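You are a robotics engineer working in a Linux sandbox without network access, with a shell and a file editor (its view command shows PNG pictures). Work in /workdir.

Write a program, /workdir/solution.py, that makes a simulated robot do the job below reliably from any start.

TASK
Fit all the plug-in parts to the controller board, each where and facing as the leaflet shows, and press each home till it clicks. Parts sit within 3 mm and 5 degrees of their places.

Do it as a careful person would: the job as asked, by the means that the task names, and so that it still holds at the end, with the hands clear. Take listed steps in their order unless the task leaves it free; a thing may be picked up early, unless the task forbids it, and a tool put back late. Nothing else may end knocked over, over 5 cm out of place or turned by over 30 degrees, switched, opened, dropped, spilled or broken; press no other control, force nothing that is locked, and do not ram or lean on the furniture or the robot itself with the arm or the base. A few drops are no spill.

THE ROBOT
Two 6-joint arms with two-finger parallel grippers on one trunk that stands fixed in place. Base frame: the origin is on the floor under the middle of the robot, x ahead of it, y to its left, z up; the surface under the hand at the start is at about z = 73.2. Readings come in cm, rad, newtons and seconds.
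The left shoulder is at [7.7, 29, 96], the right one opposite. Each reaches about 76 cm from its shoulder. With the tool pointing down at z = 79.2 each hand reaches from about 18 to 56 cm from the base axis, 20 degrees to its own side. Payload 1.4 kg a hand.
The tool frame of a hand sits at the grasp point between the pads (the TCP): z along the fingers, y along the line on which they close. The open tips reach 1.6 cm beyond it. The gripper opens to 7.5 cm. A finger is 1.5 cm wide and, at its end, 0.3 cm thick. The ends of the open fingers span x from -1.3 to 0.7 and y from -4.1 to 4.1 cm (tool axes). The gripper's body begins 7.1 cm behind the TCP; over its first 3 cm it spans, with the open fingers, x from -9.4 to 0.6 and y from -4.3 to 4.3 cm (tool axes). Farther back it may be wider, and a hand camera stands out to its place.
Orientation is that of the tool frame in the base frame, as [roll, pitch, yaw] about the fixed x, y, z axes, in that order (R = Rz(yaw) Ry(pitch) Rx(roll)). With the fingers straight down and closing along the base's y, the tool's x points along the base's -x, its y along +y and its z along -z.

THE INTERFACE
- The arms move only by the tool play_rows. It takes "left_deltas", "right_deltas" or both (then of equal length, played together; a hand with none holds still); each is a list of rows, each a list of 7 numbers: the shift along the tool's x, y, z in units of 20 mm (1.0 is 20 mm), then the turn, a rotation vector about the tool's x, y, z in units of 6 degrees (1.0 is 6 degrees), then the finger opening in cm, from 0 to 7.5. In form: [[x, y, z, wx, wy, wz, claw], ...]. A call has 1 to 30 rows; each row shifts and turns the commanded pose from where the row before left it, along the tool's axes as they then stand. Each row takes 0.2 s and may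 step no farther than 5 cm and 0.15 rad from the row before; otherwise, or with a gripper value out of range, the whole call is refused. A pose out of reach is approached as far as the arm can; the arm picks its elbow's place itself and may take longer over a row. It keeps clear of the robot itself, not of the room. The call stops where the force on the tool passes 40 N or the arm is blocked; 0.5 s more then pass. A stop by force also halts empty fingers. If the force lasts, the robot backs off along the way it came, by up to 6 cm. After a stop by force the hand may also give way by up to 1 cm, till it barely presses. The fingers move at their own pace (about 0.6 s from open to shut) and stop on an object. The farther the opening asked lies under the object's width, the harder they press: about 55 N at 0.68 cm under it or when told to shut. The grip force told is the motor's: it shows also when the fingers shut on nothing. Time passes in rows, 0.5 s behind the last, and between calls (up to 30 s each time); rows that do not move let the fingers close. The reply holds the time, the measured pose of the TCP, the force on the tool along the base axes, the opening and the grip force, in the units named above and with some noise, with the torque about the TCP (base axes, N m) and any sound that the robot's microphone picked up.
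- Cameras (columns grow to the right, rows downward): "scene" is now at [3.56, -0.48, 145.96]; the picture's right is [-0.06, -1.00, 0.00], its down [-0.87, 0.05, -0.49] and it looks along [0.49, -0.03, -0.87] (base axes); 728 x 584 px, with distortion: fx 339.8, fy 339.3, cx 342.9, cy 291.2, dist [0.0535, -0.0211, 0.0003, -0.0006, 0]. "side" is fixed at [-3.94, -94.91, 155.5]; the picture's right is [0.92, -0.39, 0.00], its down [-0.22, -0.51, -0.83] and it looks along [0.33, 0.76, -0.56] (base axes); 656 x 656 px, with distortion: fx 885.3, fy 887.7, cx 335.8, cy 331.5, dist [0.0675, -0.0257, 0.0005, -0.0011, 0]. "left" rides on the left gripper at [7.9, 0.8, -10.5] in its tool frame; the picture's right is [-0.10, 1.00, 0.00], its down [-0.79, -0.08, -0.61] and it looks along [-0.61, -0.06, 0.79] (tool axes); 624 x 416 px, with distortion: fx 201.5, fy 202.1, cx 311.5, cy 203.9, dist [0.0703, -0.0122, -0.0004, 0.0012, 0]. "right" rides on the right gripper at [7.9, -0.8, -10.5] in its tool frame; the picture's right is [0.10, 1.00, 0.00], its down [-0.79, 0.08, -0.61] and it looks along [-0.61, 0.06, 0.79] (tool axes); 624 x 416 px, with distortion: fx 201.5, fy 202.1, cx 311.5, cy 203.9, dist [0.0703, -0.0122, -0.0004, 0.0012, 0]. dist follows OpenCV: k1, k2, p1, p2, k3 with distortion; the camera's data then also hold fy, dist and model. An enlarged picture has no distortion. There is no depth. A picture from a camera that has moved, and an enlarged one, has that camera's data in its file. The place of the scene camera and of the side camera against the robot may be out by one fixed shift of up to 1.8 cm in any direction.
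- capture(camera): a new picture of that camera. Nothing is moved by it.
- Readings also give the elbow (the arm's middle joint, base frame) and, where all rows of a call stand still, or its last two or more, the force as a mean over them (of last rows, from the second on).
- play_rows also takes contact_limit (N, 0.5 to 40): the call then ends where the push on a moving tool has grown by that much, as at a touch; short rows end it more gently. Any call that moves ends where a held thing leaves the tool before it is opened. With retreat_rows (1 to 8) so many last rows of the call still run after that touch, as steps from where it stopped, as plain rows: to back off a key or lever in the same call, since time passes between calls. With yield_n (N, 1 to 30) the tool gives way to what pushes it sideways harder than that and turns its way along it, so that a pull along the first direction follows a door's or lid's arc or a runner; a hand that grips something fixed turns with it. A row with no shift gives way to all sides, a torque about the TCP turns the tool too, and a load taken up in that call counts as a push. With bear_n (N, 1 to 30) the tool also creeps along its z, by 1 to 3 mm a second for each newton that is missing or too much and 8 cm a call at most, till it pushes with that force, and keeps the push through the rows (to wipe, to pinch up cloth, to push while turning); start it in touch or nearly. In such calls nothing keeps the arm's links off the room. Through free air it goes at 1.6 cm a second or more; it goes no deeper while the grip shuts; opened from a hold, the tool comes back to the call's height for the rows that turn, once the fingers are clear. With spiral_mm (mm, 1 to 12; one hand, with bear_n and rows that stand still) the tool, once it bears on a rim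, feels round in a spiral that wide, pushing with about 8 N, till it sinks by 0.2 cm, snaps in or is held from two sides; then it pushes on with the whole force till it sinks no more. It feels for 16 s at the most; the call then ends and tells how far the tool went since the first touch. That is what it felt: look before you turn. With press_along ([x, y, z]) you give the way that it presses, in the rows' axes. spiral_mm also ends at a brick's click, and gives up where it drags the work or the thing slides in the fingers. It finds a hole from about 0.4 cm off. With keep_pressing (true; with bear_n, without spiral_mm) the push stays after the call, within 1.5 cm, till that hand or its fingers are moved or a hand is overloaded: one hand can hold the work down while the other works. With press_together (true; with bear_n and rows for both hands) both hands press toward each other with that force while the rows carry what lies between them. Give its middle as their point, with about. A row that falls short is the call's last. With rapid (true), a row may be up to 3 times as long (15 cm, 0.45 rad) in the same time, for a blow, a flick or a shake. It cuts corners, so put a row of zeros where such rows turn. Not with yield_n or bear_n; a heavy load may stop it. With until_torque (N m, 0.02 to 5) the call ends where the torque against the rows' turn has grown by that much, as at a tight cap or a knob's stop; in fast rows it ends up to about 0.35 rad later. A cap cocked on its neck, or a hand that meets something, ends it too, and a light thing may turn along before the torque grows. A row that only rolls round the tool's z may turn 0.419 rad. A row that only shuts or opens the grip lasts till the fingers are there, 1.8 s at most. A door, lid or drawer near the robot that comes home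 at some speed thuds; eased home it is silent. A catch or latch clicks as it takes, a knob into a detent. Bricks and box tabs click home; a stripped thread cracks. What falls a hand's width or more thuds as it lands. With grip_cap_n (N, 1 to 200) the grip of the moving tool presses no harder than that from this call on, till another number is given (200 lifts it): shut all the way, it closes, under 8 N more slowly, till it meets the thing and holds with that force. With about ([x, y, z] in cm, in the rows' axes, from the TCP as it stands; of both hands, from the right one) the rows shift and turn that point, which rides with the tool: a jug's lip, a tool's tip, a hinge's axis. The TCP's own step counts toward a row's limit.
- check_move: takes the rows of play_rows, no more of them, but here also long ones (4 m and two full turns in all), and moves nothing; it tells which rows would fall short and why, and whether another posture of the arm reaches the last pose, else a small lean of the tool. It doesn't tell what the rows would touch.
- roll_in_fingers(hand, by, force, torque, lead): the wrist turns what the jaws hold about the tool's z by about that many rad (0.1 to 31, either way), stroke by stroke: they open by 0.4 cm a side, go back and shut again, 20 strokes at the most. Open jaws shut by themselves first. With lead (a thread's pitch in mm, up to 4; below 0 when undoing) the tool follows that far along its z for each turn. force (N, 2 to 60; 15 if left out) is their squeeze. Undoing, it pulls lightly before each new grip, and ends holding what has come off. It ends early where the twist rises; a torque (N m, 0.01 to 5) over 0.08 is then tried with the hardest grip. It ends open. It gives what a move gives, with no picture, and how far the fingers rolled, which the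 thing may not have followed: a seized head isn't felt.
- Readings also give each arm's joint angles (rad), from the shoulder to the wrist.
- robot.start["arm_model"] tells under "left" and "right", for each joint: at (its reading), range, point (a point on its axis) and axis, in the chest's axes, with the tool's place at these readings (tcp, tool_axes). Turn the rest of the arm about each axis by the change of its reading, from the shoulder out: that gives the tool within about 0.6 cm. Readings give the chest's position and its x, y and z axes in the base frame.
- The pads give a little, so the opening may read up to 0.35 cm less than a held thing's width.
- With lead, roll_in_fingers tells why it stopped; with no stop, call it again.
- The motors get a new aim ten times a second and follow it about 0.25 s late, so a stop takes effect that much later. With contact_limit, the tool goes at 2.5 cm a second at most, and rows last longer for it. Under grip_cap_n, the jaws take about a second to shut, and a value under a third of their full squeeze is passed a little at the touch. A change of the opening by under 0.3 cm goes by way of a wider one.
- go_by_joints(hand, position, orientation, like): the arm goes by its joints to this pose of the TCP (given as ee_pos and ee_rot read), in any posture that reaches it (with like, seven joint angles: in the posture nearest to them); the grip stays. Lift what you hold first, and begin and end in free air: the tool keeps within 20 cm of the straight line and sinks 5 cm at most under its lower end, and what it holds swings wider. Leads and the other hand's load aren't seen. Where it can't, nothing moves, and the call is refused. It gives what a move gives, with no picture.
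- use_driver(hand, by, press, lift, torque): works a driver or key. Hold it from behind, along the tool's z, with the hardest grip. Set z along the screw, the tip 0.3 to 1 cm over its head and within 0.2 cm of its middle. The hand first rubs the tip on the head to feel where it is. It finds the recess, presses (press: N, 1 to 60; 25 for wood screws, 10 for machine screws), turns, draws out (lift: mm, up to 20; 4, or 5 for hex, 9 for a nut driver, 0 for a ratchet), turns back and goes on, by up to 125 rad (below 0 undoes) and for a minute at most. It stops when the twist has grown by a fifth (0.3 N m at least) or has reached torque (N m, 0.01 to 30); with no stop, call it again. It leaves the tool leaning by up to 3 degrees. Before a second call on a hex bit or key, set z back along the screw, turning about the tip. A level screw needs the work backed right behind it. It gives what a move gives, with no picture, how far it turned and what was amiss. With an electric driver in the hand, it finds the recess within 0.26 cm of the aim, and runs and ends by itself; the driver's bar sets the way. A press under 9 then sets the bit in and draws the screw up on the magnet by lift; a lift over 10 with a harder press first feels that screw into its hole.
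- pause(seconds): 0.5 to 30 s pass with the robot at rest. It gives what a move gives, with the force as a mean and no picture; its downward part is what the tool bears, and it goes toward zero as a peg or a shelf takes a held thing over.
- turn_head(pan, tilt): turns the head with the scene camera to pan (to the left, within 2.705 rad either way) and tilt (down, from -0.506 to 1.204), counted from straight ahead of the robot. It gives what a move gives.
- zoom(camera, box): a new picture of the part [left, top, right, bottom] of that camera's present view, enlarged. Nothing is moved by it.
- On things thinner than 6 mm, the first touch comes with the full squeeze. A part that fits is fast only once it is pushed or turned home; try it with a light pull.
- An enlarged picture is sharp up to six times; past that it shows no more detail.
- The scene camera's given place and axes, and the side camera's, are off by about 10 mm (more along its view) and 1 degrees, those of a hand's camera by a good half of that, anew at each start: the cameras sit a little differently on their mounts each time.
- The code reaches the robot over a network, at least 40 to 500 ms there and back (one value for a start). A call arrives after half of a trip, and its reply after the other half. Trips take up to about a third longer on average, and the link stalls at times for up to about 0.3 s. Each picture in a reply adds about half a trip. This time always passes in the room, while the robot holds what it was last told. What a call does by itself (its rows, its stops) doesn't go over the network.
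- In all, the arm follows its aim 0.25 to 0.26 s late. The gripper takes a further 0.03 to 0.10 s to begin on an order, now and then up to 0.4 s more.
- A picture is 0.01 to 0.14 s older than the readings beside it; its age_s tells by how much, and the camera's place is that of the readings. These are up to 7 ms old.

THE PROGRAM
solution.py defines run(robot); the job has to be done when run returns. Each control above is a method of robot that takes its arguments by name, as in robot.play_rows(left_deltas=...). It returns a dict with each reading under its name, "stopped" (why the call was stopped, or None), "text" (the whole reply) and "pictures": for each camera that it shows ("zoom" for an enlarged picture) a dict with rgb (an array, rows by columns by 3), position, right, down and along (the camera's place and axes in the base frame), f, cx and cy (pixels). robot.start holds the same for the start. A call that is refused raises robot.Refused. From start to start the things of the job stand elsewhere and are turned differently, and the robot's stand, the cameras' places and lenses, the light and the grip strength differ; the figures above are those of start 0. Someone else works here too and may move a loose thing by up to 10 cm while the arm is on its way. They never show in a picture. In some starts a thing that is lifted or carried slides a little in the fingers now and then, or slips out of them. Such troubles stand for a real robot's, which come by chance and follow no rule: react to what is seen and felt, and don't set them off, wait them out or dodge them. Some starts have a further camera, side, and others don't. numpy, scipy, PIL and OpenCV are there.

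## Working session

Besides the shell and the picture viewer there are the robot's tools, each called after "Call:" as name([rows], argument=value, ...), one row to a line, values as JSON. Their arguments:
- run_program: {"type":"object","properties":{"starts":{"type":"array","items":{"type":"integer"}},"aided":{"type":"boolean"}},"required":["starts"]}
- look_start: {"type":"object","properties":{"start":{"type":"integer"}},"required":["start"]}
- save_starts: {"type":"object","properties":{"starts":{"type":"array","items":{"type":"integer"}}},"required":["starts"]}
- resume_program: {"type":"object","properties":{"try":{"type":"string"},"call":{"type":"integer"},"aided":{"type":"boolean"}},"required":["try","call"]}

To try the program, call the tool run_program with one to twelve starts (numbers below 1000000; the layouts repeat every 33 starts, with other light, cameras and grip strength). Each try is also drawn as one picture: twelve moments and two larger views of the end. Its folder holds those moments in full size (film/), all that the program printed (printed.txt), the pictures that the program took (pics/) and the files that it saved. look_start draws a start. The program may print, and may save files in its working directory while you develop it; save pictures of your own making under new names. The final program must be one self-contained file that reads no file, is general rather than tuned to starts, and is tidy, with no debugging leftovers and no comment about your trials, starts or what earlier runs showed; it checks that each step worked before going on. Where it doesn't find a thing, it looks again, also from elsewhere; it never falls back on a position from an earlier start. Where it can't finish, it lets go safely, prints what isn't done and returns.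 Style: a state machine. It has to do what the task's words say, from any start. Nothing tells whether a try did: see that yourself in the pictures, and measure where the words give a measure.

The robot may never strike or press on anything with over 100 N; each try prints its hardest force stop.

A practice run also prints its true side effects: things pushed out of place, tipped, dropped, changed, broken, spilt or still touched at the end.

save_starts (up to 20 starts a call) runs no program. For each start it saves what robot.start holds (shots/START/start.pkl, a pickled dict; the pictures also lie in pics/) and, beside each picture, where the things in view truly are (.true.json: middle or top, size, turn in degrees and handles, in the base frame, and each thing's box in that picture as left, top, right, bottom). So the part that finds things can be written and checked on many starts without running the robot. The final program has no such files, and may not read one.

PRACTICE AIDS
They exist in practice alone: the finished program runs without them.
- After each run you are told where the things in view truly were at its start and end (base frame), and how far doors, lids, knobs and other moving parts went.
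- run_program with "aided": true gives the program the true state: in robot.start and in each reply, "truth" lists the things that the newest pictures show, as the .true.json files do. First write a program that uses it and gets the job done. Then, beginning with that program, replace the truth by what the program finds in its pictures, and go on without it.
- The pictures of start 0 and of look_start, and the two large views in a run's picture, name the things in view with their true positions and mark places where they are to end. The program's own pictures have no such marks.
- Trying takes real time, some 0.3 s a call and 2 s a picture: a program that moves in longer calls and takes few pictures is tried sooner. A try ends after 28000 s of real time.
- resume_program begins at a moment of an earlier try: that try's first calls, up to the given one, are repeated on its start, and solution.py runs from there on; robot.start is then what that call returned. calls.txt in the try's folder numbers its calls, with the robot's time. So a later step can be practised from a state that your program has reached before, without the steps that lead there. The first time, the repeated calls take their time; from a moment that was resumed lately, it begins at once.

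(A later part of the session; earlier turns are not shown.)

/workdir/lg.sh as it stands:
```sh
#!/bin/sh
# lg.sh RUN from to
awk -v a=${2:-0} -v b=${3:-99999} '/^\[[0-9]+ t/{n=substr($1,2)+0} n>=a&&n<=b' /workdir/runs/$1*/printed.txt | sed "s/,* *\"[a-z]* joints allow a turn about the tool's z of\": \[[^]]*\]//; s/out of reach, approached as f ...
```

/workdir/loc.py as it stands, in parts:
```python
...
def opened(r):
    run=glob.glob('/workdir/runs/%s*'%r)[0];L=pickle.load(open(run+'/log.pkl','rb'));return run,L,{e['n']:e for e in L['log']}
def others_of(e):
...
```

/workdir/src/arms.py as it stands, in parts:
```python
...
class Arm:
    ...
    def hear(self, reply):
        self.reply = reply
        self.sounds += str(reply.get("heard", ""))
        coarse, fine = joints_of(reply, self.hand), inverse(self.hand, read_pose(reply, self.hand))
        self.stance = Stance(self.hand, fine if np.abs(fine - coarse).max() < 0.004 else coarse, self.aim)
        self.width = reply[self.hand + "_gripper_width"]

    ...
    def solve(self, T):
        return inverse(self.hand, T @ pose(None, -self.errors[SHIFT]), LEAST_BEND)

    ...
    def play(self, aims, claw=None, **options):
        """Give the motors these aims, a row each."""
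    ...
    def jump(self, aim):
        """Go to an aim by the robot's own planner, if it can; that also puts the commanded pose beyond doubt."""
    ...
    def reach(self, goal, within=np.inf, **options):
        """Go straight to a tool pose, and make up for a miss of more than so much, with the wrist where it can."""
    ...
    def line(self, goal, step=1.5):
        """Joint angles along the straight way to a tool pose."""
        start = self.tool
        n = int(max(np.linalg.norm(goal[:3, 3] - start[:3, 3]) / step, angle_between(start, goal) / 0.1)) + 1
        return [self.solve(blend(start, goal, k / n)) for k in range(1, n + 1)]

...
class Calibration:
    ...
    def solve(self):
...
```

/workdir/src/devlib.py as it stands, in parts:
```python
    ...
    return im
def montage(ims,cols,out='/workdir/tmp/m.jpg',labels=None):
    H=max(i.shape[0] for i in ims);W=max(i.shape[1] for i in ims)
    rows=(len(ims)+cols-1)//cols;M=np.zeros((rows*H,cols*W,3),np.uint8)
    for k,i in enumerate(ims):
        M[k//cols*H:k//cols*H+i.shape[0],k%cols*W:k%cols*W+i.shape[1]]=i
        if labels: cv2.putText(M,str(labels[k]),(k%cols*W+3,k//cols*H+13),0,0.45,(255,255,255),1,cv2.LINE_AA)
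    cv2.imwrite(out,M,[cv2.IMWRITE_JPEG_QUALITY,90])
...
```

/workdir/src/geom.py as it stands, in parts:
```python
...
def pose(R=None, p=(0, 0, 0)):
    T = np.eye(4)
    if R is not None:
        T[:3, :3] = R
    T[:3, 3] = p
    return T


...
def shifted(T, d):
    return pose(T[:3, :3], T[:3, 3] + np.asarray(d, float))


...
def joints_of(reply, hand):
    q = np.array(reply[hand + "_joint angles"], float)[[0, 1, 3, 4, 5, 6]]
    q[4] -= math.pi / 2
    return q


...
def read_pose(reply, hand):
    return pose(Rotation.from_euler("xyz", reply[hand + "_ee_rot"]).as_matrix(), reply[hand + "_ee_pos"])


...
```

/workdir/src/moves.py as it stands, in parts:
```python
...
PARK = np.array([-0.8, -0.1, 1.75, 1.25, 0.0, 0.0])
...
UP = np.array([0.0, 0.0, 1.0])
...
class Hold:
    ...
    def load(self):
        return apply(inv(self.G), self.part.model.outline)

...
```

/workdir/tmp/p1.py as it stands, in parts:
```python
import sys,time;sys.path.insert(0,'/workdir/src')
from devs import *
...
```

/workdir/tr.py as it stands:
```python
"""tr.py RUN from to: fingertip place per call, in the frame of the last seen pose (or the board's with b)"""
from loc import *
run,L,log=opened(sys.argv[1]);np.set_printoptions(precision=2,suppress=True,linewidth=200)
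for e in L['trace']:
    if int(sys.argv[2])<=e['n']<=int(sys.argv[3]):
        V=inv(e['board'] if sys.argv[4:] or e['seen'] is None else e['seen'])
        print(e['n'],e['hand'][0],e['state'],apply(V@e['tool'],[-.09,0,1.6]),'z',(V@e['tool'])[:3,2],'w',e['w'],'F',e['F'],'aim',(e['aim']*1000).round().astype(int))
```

```bash
cd /workdir; python tr.py 033_start42 951 965; python tr.py 033_start42 875 883;  python tr.py 033_start42 896 909; python - <<'E'
import pickle,sys;sys.path.insert(0,'src')
from job import *
np.set_printoptions(precision=3,suppress=True,linewidth=200)
L=pickle.load(open('runs/033_start42/log.pkl','rb'));print(L['errors'][0][:6],L['errors'][1][:6])
for e in L['trace']:
    if 951<=e['n']<=964: print(e['n'],e['q'])
E
```

```text
951 r meet [ 1.93 -0.89  6.53] z [-0.22 -0.02 -0.97] w 1.35 F [ 0. -0.  2.] aim [ -2  53  23 -61   7  -3]
953 r take [ 0.62 -0.54  3.17] z [-0.24 -0.   -0.97] w 1.35 F [-2. -2.  1.] aim [-18  51 -23 -50  25 -34]
954 r take [ 0.52 -0.68  3.14] z [-0.25 -0.01 -0.97] w 1.35 F [-2. -2.  2.] aim [-20  50 -13 -43  18 -32]
955 r take [ 0.48 -0.65  3.07] z [-0.27  0.   -0.96] w 1.35 F [-1. -2.  0.] aim [-18  45 -12 -37  20 -14]
956 r take [ 0.32 -0.61  3.  ] z [-0.29  0.01 -0.96] w 1.35 F [-1. -2.  1.] aim [-14  43 -12 -32  23 -12]
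957 r take [ 0.38 -0.64  2.92] z [-0.3   0.01 -0.95] w 1.35 F [-1. -1.  0.] aim [-16  42 -12 -29  24 -15]
959 r take [ 0.84 -0.82  1.94] z [-0.23 -0.01 -0.97] w 1.35 F [-4. -2.  1.] aim [-30  48 -23 -44  -9 -37]
960 r take [ 0.73 -0.89  1.97] z [-0.24 -0.01 -0.97] w 1.35 F [-3. -2.  1.] aim [-28  53 -11 -47  27 -35]
961 r take [ 0.59 -0.87  1.86] z [-0.26 -0.   -0.97] w 1.35 F [-2. -1.  1.] aim [-20  43 -12 -24  43 -14]
962 r take [ 0.5  -0.88  1.77] z [-0.29  0.01 -0.96] w 1.34 F [-2. -2.  1.] aim [-19  41 -13  -9  42 -17]
963 r take [ 0.47 -0.9   1.71] z [-0.3   0.01 -0.95] w 1.34 F [-1. -1.  2.] aim [-16  40 -11  25  51 -17]
964 r take [ 1.51 -0.99  4.93] z [-0.23 -0.02 -0.97] w 1.35 F [ 3.  3. -2.] aim [-28   6  19  -4  -5 -42]
876 r nestle [ 0.1  -0.36  0.97] z [ 0.  1. -0.] w 3.84 F [ 5.  0. -2.] aim [  0 -27   8  21  16  17]
877 r nestle [-0.12 -0.33  1.38] z [-0.    1.    0.01] w 3.84 F [ 2. -1. -0.] aim [ -1 -18   8 -27  12   8]
878 r nestle [-0.1  -0.29  1.6 ] z [-0.    1.    0.02] w 3.84 F [ 3.  1. -1.] aim [ -1 -18   8 -18  17   8]
879 r nestle [ 0.06 -0.34  1.33] z [0.   1.   0.01] w 3.84 F [ 3.  0. -2.] aim [  0 -16   6  14  10  10]
880 r nestle [-0.13 -0.32  1.52] z [-0.01  1.    0.02] w 3.84 F [ 2.  0. -1.] aim [  1 -16   5 -21 -14   8]
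881 r nestle [-0.11  0.18  1.11] z [-0.  1.  0.] w 3.84 F [-0.  0.  4.] aim [ 0 -1 -1 -1 -1  1]
882 r nestle [-0.09  0.15  1.13] z [-0.  1.  0.] w 3.84 F [ 4. -0.  5.] aim [ -2  23  13 -18   5  -3]
897 l straddle [ 0.72 -1.54  1.78] z [0.01 1.   0.01] w 3.91 F [1. 0. 3.] aim [-20  45  32 -35  35 -25]
898 l straddle [ 0.73 -1.34  1.73] z [0.01 1.   0.01] w 3.91 F [ 0. -0.  2.] aim [-21  45  28 -27  33 -24]
899 l straddle [ 0.81 -1.23  1.18] z [-0.01  1.   -0.01] w 3.91 F [-1.  2.  1.] aim [-16  47  12  14  48 -11]
900 l straddle [ 0.74 -1.13  1.53] z [-0.04  1.    0.  ] w 3.91 F [-1.  1.  2.] aim [-16  47  13 -23  46 -13]
901 l straddle [ 0.58 -1.07  1.3 ] z [-0.07  1.   -0.01] w 3.91 F [-1.  1.  2.] aim [-13  48  13  20  45  -9]
902 l nestle [ 0.73 -1.    2.  ] z [-0.09  1.    0.02] w 3.91 F [ 2. -1.  0.] aim [-12  20  16 -30  49  13]
903 l nestle [ 0.71 -1.03  2.04] z [-0.1   0.99  0.02] w 3.91 F [ 1. -0.  0.] aim [-12  22  11 -23  47   5]
904 l nestle [ 0.69 -1.09  2.08] z [-0.12  0.99  0.02] w 3.91 F [0. 1. 2.] aim [-13  20  13 -17  45   5]
905 l nestle [ 0.8  -1.14  2.1 ] z [-0.15  0.99  0.02] w 3.91 F [ 1.  1. -0.] aim [-15  19  14 -16  43   4]
906 l nestle [ 0.81 -1.21  2.16] z [-0.17  0.99  0.02] w 3.91 F [ 2. -0.  1.] aim [-15  21  12 -24  46   4]
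907 l nestle [ 0.64 -1.3   2.19] z [-0.19  0.98  0.02] w 3.91 F [-1.  0.  0.] aim [-10  19  14 -18  48   3]
908 l nestle [ 0.71 -0.54  1.67] z [-0.19  0.98 -0.  ] w 3.91 F [-0.  0.  2.] aim [-1  0  1 -1  0  1]
909 l nestle [ 0.75 -0.46  1.69] z [-0.19  0.98  0.  ] w 3.91 F [-1.  1. 10.] aim [ -2  52  13 -15 -18   4]
[-0.033  0.017 -0.023  0.054 -0.015 -0.013] [ 0.032 -0.018  0.016 -0.044  0.042  0.029]
951 [ 0.659 -0.063  2.518 -0.196 -0.082  1.154]
953 [ 0.662  0.103  2.469 -0.321 -0.061  1.158]
954 [ 0.664  0.104  2.468 -0.328 -0.054  1.156]
955 [ 0.677  0.103  2.468 -0.325 -0.023  1.159]
956 [ 0.686  0.104  2.467 -0.326  0.006  1.16 ]
957 [ 0.697  0.104  2.467 -0.327  0.026  1.165]
959 [ 0.675  0.159  2.442 -0.351 -0.073  1.166]
960 [ 0.673  0.158  2.439 -0.348 -0.072  1.164]
961 [ 0.688  0.158  2.44  -0.351 -0.032  1.167]
962 [ 0.702  0.158  2.441 -0.354  0.006  1.174]
963 [ 0.713  0.158  2.439 -0.352  0.033  1.181]
964 [ 0.667  0.012  2.501 -0.268 -0.08   1.167]
```

```bash
cd /workdir; cat > tmp/lag.py <<'E'
import pickle,sys,glob;sys.path.insert(0,'/workdir/src')
from job import *
ims=[]
for r in sys.argv[1:]:
  run=glob.glob('/workdir/runs/%s*'%r)[0];L=pickle.load(open(run+'/log.pkl','rb'));txt=open(run+'/printed.txt').read().split('\n')
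  for h in SIDE:
    im=np.full((200,1600,3),255,np.uint8);cv2.line(im,(0,100),(1600,100),(0,0,0))
    for e in L['trace']:
        if e['hand']==h:
            for j,c in ((0,(0,0,255)),(1,(255,0,0))): cv2.circle(im,(e['n'],int(100-1500*e['aim'][j])),1,c,-1)
    for l in txt:
        if ('STOP stopped' in l or 'extra' in l) and h in l: n=int(l.split()[0][1:]);cv2.line(im,(n,0),(n,30),(0,150,0) if 'extra' in l else (0,0,0))
    cv2.putText(im,r+h,(5,190),0,.5,(0,0,0));ims.append(im)
cv2.imwrite('/workdir/tmp/m.jpg',np.vstack(ims))
E
python tmp/lag.py 033_start42 033_start37; grep -n 'STOP stopped\|extra' runs/033_start42/printed.txt | cut -c1-200; grep -c go_by runs/033_start42/calls.txt;  grep go_by runs/033_start42/calls.txt | cut -c1-150
```

```text
248:   #372 extra {'left hand out of reach, approached as far as the arm can': "row 1 (row 1: the arm can't take that pose from this posture; short by 0.0 cm and 0.087 rad)"}
514:   #693 play_rows STOP stopped in row 3 (right hand): the arm was blocked; the commanded pose is now the measured HEARD snap
686:   #881 play_rows STOP stopped in row 2 (right hand): the force on the tool passed its limit at 40 N (the reading HEARD None
705:   #908 play_rows STOP stopped in row 2 (left hand): the force on the tool passed its limit at 40 N (the readings HEARD None
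710:   #919 play_rows STOP stopped in row 2 (left hand): the force on the tool passed its limit at 40 N (the readings HEARD None
5
1 1.9 s go_by_joints
2 3.7 s go_by_joints
373 613.5 s go_by_joints
755 1182.4 s go_by_joints
894 1393.4 s go_by_joints
```

View /workdir/tmp/m.jpg

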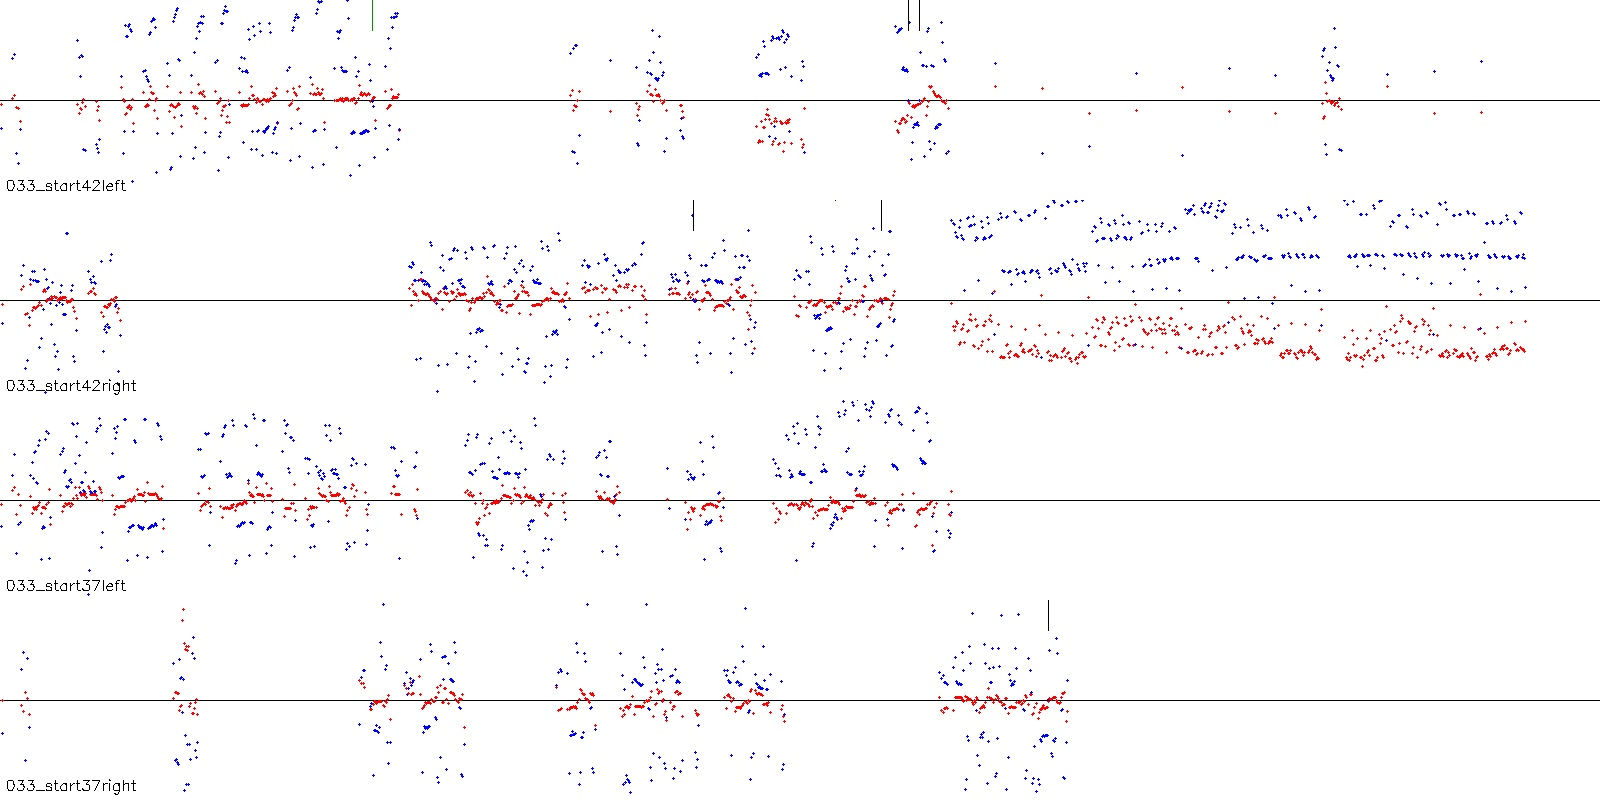

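```bash
cd /workdir; cat > solution.py <<'E'
import sys;sys.path.insert(0,'/workdir/src')
from job import *
np.set_printoptions(precision=0,suppress=True)
def run(robot):
    l,r=Arm(robot,'left'),Arm(robot,'right')
    W=PARK+[0.3,0.2,0,0,0,0]
    def wiggle(a,tag):
        lags=[]
        for s in (-1,1):
            a.play([W+s*.08]*4);a.play([W]*5);lags.append(a.aim-a.stance.read)
        print(tag,'mean',1000*np.mean(lags,0),'last',1000*lags[-1],flush=True)
    l.jump(PARK);r.jump(PARK);wiggle(l,'l start');wiggle(r,'r start')
    l.jump(PARK);wiggle(r,'r after l jump');r.jump(W);wiggle(r,'r resync')
    rep=robot.play_rows(left_deltas=[[0,0,0,0,0,1.4,7.5]]*20);print(rep['text'][-300:]);wiggle(r,'r after l out of reach');l.jump(PARK);r.jump(W);wiggle(r,'r resync')
    l.jump(l.solve(pose(ry(math.pi),(30,20,80))))
    rep=robot.play_rows(left_deltas=[[0,0,.5,0,0,0,7.5]]*25);print(rep['text']);wiggle(r,'r after l stop')
    l.told=read_pose(rep,'left');l.aim=joints_of(rep,'left');l.hear(rep);l.reach(shifted(l.tool,10*UP));wiggle(l,'l after own stop')
    wiggle(r,'r again');robot.turn_head(pan=0,tilt=1);wiggle(r,'r after head');robot.pause(seconds=1);wiggle(r,'r after pause')
E
```

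```text
(no output)
```

Call:
run_program(starts=[27])

```text
start 27: the program ran to its end; ended at 97 s after 56 calls; force stops 1, the hardest at 40 N; side effects: none; picture: runs/034_start27/film.png
truly, at the start (base frame, cm): stepper driver middle [51.9, 13.8, 74.3], turned 131.0 degrees; stepper driver middle [29.1, 27.4, 74.3], turned -157.0 degrees; stepper driver middle [59.6, 19.4, 74.3], turned -125.0 degrees; stepper driver middle [60.5, 10.2, 74.3], turned -80.0 degrees; processor module middle [33.9, 14.8, 74.1], turned 29.0 degrees; relay middle [35.4, -4.1, 74.9], turned 49.0 degrees; memory card middle [54.8, 28.0, 75.0], turned -90.0 degrees; terminal plug middle [59.9, -5.7, 74.2], turned 78.0 degrees; terminal plug middle [60.2, -12.6, 74.2], turned -50.0 degrees; terminal plug middle [35.0, -32.1, 74.2], turned -116.0 degrees; flat fuse middle [60.5, -20.7, 73.4], turned -108.0 degrees; flat fuse middle [40.3, -39.8, 73.4], turned 21.0 degrees; fan bridge middle [60.3, -32.3, 75.2], turned 69.0 degrees; nozzle pack middle [47.5, 44.5, 74.1], turned -170.0 degrees
truly, at the end (base frame, cm): stepper driver middle [51.9, 13.8, 74.3], turned 131.0 degrees; stepper driver middle [29.1, 27.4, 74.3], turned -157.0 degrees; stepper driver middle [59.6, 19.4, 74.3], turned -125.0 degrees; stepper driver middle [60.5, 10.2, 74.3], turned -80.0 degrees; processor module middle [33.9, 14.8, 74.1], turned 29.0 degrees; relay middle [35.4, -4.1, 74.9], turned 49.0 degrees; memory card middle [54.8, 28.0, 75.0], turned -90.0 degrees; terminal plug middle [59.9, -5.7, 74.2], turned 78.0 degrees; terminal plug middle [60.2, -12.6, 74.2], turned -50.0 degrees; terminal plug middle [35.0, -32.1, 74.2], turned -116.0 degrees; flat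 fuse middle [60.5, -20.7, 73.4], turned -108.0 degrees; flat fuse middle [40.3, -39.8, 73.4], turned 21.0 degrees; fan bridge middle [60.3, -32.3, 75.2], turned 69.0 degrees; nozzle pack middle [47.5, 44.5, 74.1], turned -170.0 degrees; teal spares box lid flap middle [47.0, 56.0, 73.3], turned to 0.0 degrees (shut 90.0, open 0.0); teal spares box right lid wing middle [36.8, 64.5, 73.3], turned to 0.0 degrees (shut 90.0, open 0.0)
truly, parts that move: teal spares box right lid wing turns from 90 (shut) to 0 (open) degrees: 0 at the start, 0 to 0 on the way, 0 at the end; teal spares box lid flap turns from 90 (shut) to 0 (open) degrees: 0 at the start, 0 to 0 on the way, 0 at the end
l start mean [-7. -4. -1. -2. -1. -7.] last [-11. -14. -23. -19. -20. -19.]
r start mean [ 2.  2. -6. -3.  0.  3.] last [ -8. -20. -22. -25. -15. -11.]
r after l jump mean [-2. -3.  1. -4. -0. -2.] last [-10. -20. -11. -30. -15. -12.]
r resync mean [ 1. -2. -3. -1. -1.  2.] last [-10. -14. -21. -23. -17. -12.]
0.0
right_joint angles: [-0.49, 0.113, 0.0, 1.768, 1.272, 1.588, 0.012]
right_elbow: [10.5, -32.07, 122.0]
left joints allow a turn about the tool's z of: [0.0, -4.363]
chest position: [-0.01, 0.01, 95.99]
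chest axes: [[1.0, 0.0, 0.0], [0.0, 1.0, 0.0], [0.0, 0.0, 1.0]]
head pan, tilt: [-0.03, 1.052]
r after l out of reach mean [ 1.  1. -7.  2.  2.  2.] last [ -8. -13. -18. -23. -17. -15.]
r resync mean [-1. -1. -4. -1. -1. -3.] last [-14. -21. -16. -24. -19. -23.]
t: 56.0
left_ee_pos: [30.26, 19.83, 74.87]
left_ee_rot: [-3.135, 0.002, 3.123]
left_force: [-0.1, -0.6, 3.9]
left_wrist_torque: [0.19, -0.05, -0.03]
left_gripper_width: 7.49
left_grasp_force: 0.0
left_joint angles: [0.34, 0.517, 0.0, 2.213, 0.407, 1.564, 0.321]
left_elbow: [20.3, 25.1, 119.07]
right_ee_pos: [28.43, -42.08, 96.35]
right_ee_rot: [-3.122, -0.021, 2.635]
right_force: [1.1, 0.3, -0.2]
right_wrist_torque: [0.01, 0.02, 0.03]
right_gripper_width: 7.5
right_grasp_force: 0.1
right_joint angles: [-0.485, 0.122, 0.0, 1.765, 1.276, 1.59, 0.021]
right_elbow: [10.5, -32.33, 122.52]
left joints allow a turn about the tool's z of: [2.443, -1.745]
chest position: [-0.01, -0.0, 95.99]
chest axes: [[1.0, 0.0, 0.0001], [0.0, 1.0, 0.0001], [-0.0001, -0.0001, 1.0]]
head pan, tilt: [-0.03, 1.052]
stops so far: 1, the hardest at 40 N
stopped in row 8 (left hand): the force on the tool passed its limit at 40 N (the readings are from after the stop); the commanded pose is now the measured one
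r after l stop mean [-16. -23. -17. -27. -18. -23.] last [-21. -33. -34. -50. -34. -31.]
l after own stop mean [ 6. -1. -2. -3. -1.  3.] last [  1. -20. -19. -17. -19.  -9.]
r again mean [-10. -21. -16. -25. -15. -16.] last [-21. -34. -37. -42. -32. -32.]
r after head mean [-18. -30. -12. -22. -18. -23.] last [-25. -42. -29. -45. -36. -35.]
r after pause mean [ -9. -18. -20. -28. -16. -15.] last [-16. -36. -36. -46. -34. -27.]
```

```bash
cd /workdir; ./lg.sh 033_start37 29 345 | grep -v 'creep\| board \| hold \|push\|grasp\|lift\|inspect\|decide\|align\|set_on\|press\|verify\|HEARD snap\|recover\|look_ar\|find_parts\|tilt\|stroke' | cut -c1-130 | head -90; python view.py 033_start37 m.jpg 420 4 33 w33 47 w47 
```

```text
[29 t56 r65] approach green fuse
   plan 17.3 l x+60+ tip[0.0, -0.11, 0.56] put [31.  6. 73.]
   #31 locate 0.93 [-1.1  1.1 -1.1] [ 0.13  0.13 -0.01]
   plan 17.3 l x+60+ tip[0.0, -0.11, 0.56] put [31.  6. 73.]
[31 t75 r75] straddle green fuse
   reach 4 calls [-0.14 -0.01 -0.11]
[35 t83 r78] nestle green fuse
   #40 near 0.35 dz 0.11
      tip [ 0.08 -0.12  0.3 ] slid [-0.1  -0.01  0.06]
   reach 1 calls [-0.05  0.02  0.04]
   #47 near 0.32 dz 0.41
TROUBLE the fingers don't get round the green fuse
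[59 t102 r97] approach green fuse
   plan 22.3 l x+60+ tip[0.0, -0.11, 0.56] put [31.  6. 73.]
   #61 locate 1.07 [-1.2 -0.8  4.5] [ 0.09  0.21 -0.05]
   plan 19.1 l x+75+ tip[0.0, 0.02, 0.87] put [32.  8. 73.]
[61 t112 r104] straddle green fuse
   reach 4 calls [-0.28  0.01  0.02]
[65 t121 r107] nestle green fuse
   #74 near 0.59 dz 0.07
      tip [-0.02 -0.07  0.59] slid [-0. -0.  0.]
   reach 1 calls [-0.16 -0.11  0.06]
   #78 near 0.60 dz 0.07
      tip [ 0.05 -0.06  0.58] slid [ 0.  0. -0.]
   reach 1 calls [-0.28 -0.12 -0.04]
   #87 near 0.55 dz 0.07
      tip [ 0.06 -0.06  0.49] slid [-0.01 -0.    0.01]
   reach 2 calls [-0.16 -0.04 -0.08]
   #98 near 0.62 dz 0.08
      tip [ 0.01 -0.07  0.58] slid [-0.01 -0.    0.01]
   reach 1 calls [-0.1   0.01  0.21]
TROUBLE the fingers don't get round the green fuse
[111 t163 r135] approach green fuse
   plan 22.3 l x+60+ tip[0.0, -0.11, 0.56] put [31.  6. 73.]
   #113 locate 1.04 [0.3 0.2 0.4] [0.03 0.05 0.01]
   plan 22.3 l x+60+ tip[0.0, -0.11, 0.56] put [31.  6. 73.]
[113 t172 r142] straddle green fuse
   reach 4 calls [-0.05  0.12 -0.43]
[117 t180 r144] nestle green fuse
   #126 near 0.41 dz 0.41
      tip [-0.01 -0.22 -0.04] slid [-0.55 -0.12  0.35]
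   reach 1 calls [-0.17 -0.13  0.19]
   #136 near 0.42 dz 0.39
      tip [-0.26 -0.21  0.03] slid [ 0.01  0.   -0.01]
   reach 1 calls [-0.19 -0.15  0.12]
   #146 near 0.48 dz 0.72
      tip [-0.07 -0.36 -0.19] slid [-0.55 -0.12  0.38]
   reach 4 calls [-0.53  0.    0.3 ]
   #159 near 0.48 dz 0.46
      tip [-0.08 -0.79  0.3 ] slid [ 0.38  0.08 -0.27]
   reach 1 calls [-0.19 -0.13  0.05]
TROUBLE the fingers don't get round the green fuse
[172 t231 r178] approach purple driver
   plan 5.6 r x+0- tip[0.15, -0.61, 1.32] put [31.  7. 73.]
   #174 locate 1.27 [-0.1 -0.7 -0.5] [ 0.04 -0.16 -0.08]
   plan 5.9 r x+15- tip[0.15, -0.28, 1.46] put [31.  7. 73.]
[174 t242 r184] straddle purple driver
   reach 4 calls [ 0.06 -0.01  0.1 ]
   reach 2 calls [-0.12 -0.02 -0.02]
[181 t252 r188] loosen purple driver
   next 3.9 r x+15- tip[0.17, -0.22, 1.41] put [31.  7. 73.]
[191 t264 r198] put_down purple driver
[196 t273 r203] approach green fuse
   plan 27.5 l x+60+ tip[0.0, -0.11, 0.56] put [31. 14. 73.]
   #199 locate 1.04 [-0.   0.2 -0.1] [-0.01 -0.02 -0.02]
   plan 27.5 l x+60+ tip[0.0, -0.11, 0.56] put [31. 14. 73.]
[199 t283 r210] straddle green fuse
   reach 4 calls [-0.23  0.06  0.16]
[203 t290 r213] nestle green fuse
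   #207 near 0.33 dz 0.12
TROUBLE the fingers don't get round the green fuse
[219 t302 r226] approach green fuse
   plan 31.6 l x+60+ tip[0.0, -0.11, 0.56] pass > x-90- tip[0.0, -0.16, 2.34] gap 0.32 2.8 [40. -1. 92.]
   #221 locate 1.07 [ 0.3 -0.2  0.2] [-0.04 -0.15 -0.03]
   plan 31.6 l x+60+ tip[0.0, -0.11, 0.56] pass > x-90- tip[0.0, -0.16, 2.34] gap 0.32 2.8 [40. -1. 92.]
[221 t311 r233] straddle green fuse
   reach 4 calls [-0.03 -0.05 -0.51]
[225 t319 r236] nestle green fuse
   #234 near 0.35 dz 0.46
      tip [-0.1  -0.23  0.02] slid [-0.55 -0.13  0.35]
   reach 4 calls [-0.3  -0.01  0.28]
   #247 near 0.42 dz 0.56
      tip [-0.09 -0.41 -0.02] slid [-0.2  -0.05  0.14]
   reach 4 calls [-0.32 -0.26 -0.13]
   #255 near 0.53 dz 0.48
      tip [-0.27 -0.83  0.42] slid [ 0.1   0.02 -0.07]
   reach 1 calls [-0.26 -0.19  0.1 ]
   #265 near 0.48 dz 0.65
      tip [-0.27 -0.4  -0.02] slid [-0.19 -0.05  0.13]
   reach 4 calls [-0.3  -0.18  0.19]Traceback (most recent call last):
  File "/workdir/view.py", line 16, in <module>
    n=int(a.lstrip('rw'));e=log[n];p=picture_of(run,n);items=[]
                            ~~~^^^
KeyError: 33
```

View /workdir/tmp/m.jpg

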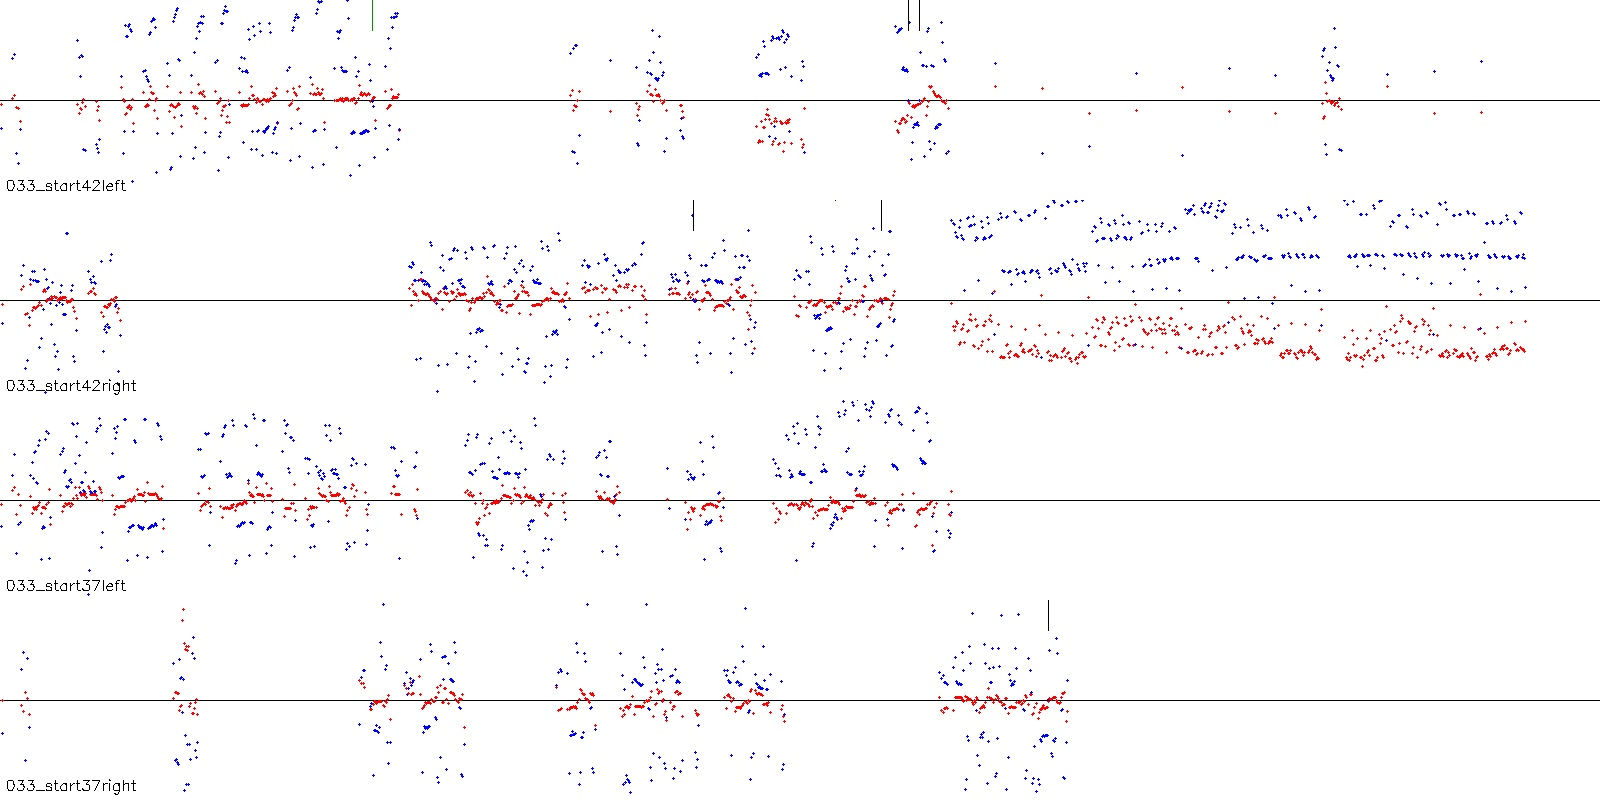

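```bash
cd /workdir && ls && wc -l src/*.py && cat build.py mkdev.sh lg.sh
```

```text
build.py
crop.py
dump.py
f1.py
k1.py
k2.py
k3.py
k4.py
kin_test.py
lg.sh
loc.py
mb.py
mb2.py
mh.py
mkdev.sh
mont.py
mp.py
pics
runs
shots
solution.py
src
start0
stats.py
t1.py
t2.py
t3.py
t4.py
t5.py
t6.py
tmp
tr.py
view.py
   331 src/arms.py
    96 src/dev.py
    59 src/devlib.py
    18 src/devs.py
    55 src/exp2.py
    46 src/explib.py
   287 src/finder.py
   176 src/geom.py
   528 src/job.py
   254 src/moves.py
   381 src/plan.py
   184 src/scene.py
   242 src/things.py
   305 src/vision.py
  2962 total
"""Concatenates src into one self-contained file: python build.py [out]"""
import sys,re
out=sys.argv[1] if len(sys.argv)>1 else 'solution.py'
parts=[]
for name in 'geom vision things arms scene finder plan moves job'.split():
    text=open('/workdir/src/%s.py'%name).read()
    text=re.sub(r'^from \w+ import \*\n+','',text)
    parts.append(text.strip('\n'))
open(out,'w').write('\n\n\n'.join(parts)+'\n')
#!/bin/sh
# usage: mkdev.sh "args of dev.main"
cat > /workdir/solution.py <<EOT
import sys
sys.path.insert(0,'/workdir/src')
import dev
def run(robot):
    dev.main(robot,$1)
EOT
#!/bin/sh
# lg.sh RUN from to
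awk -v a=${2:-0} -v b=${3:-99999} '/^\[[0-9]+ t/{n=substr($1,2)+0} n>=a&&n<=b' /workdir/runs/$1*/printed.txt | sed "s/,* *\"[a-z]* joints allow a turn about the tool's z of\": \[[^]]*\]//; s/out of reach, approached as far as the arm can//" | grep -v 'extra {}' | grep -v ' choose' | cut -c1-${4:-170}
```

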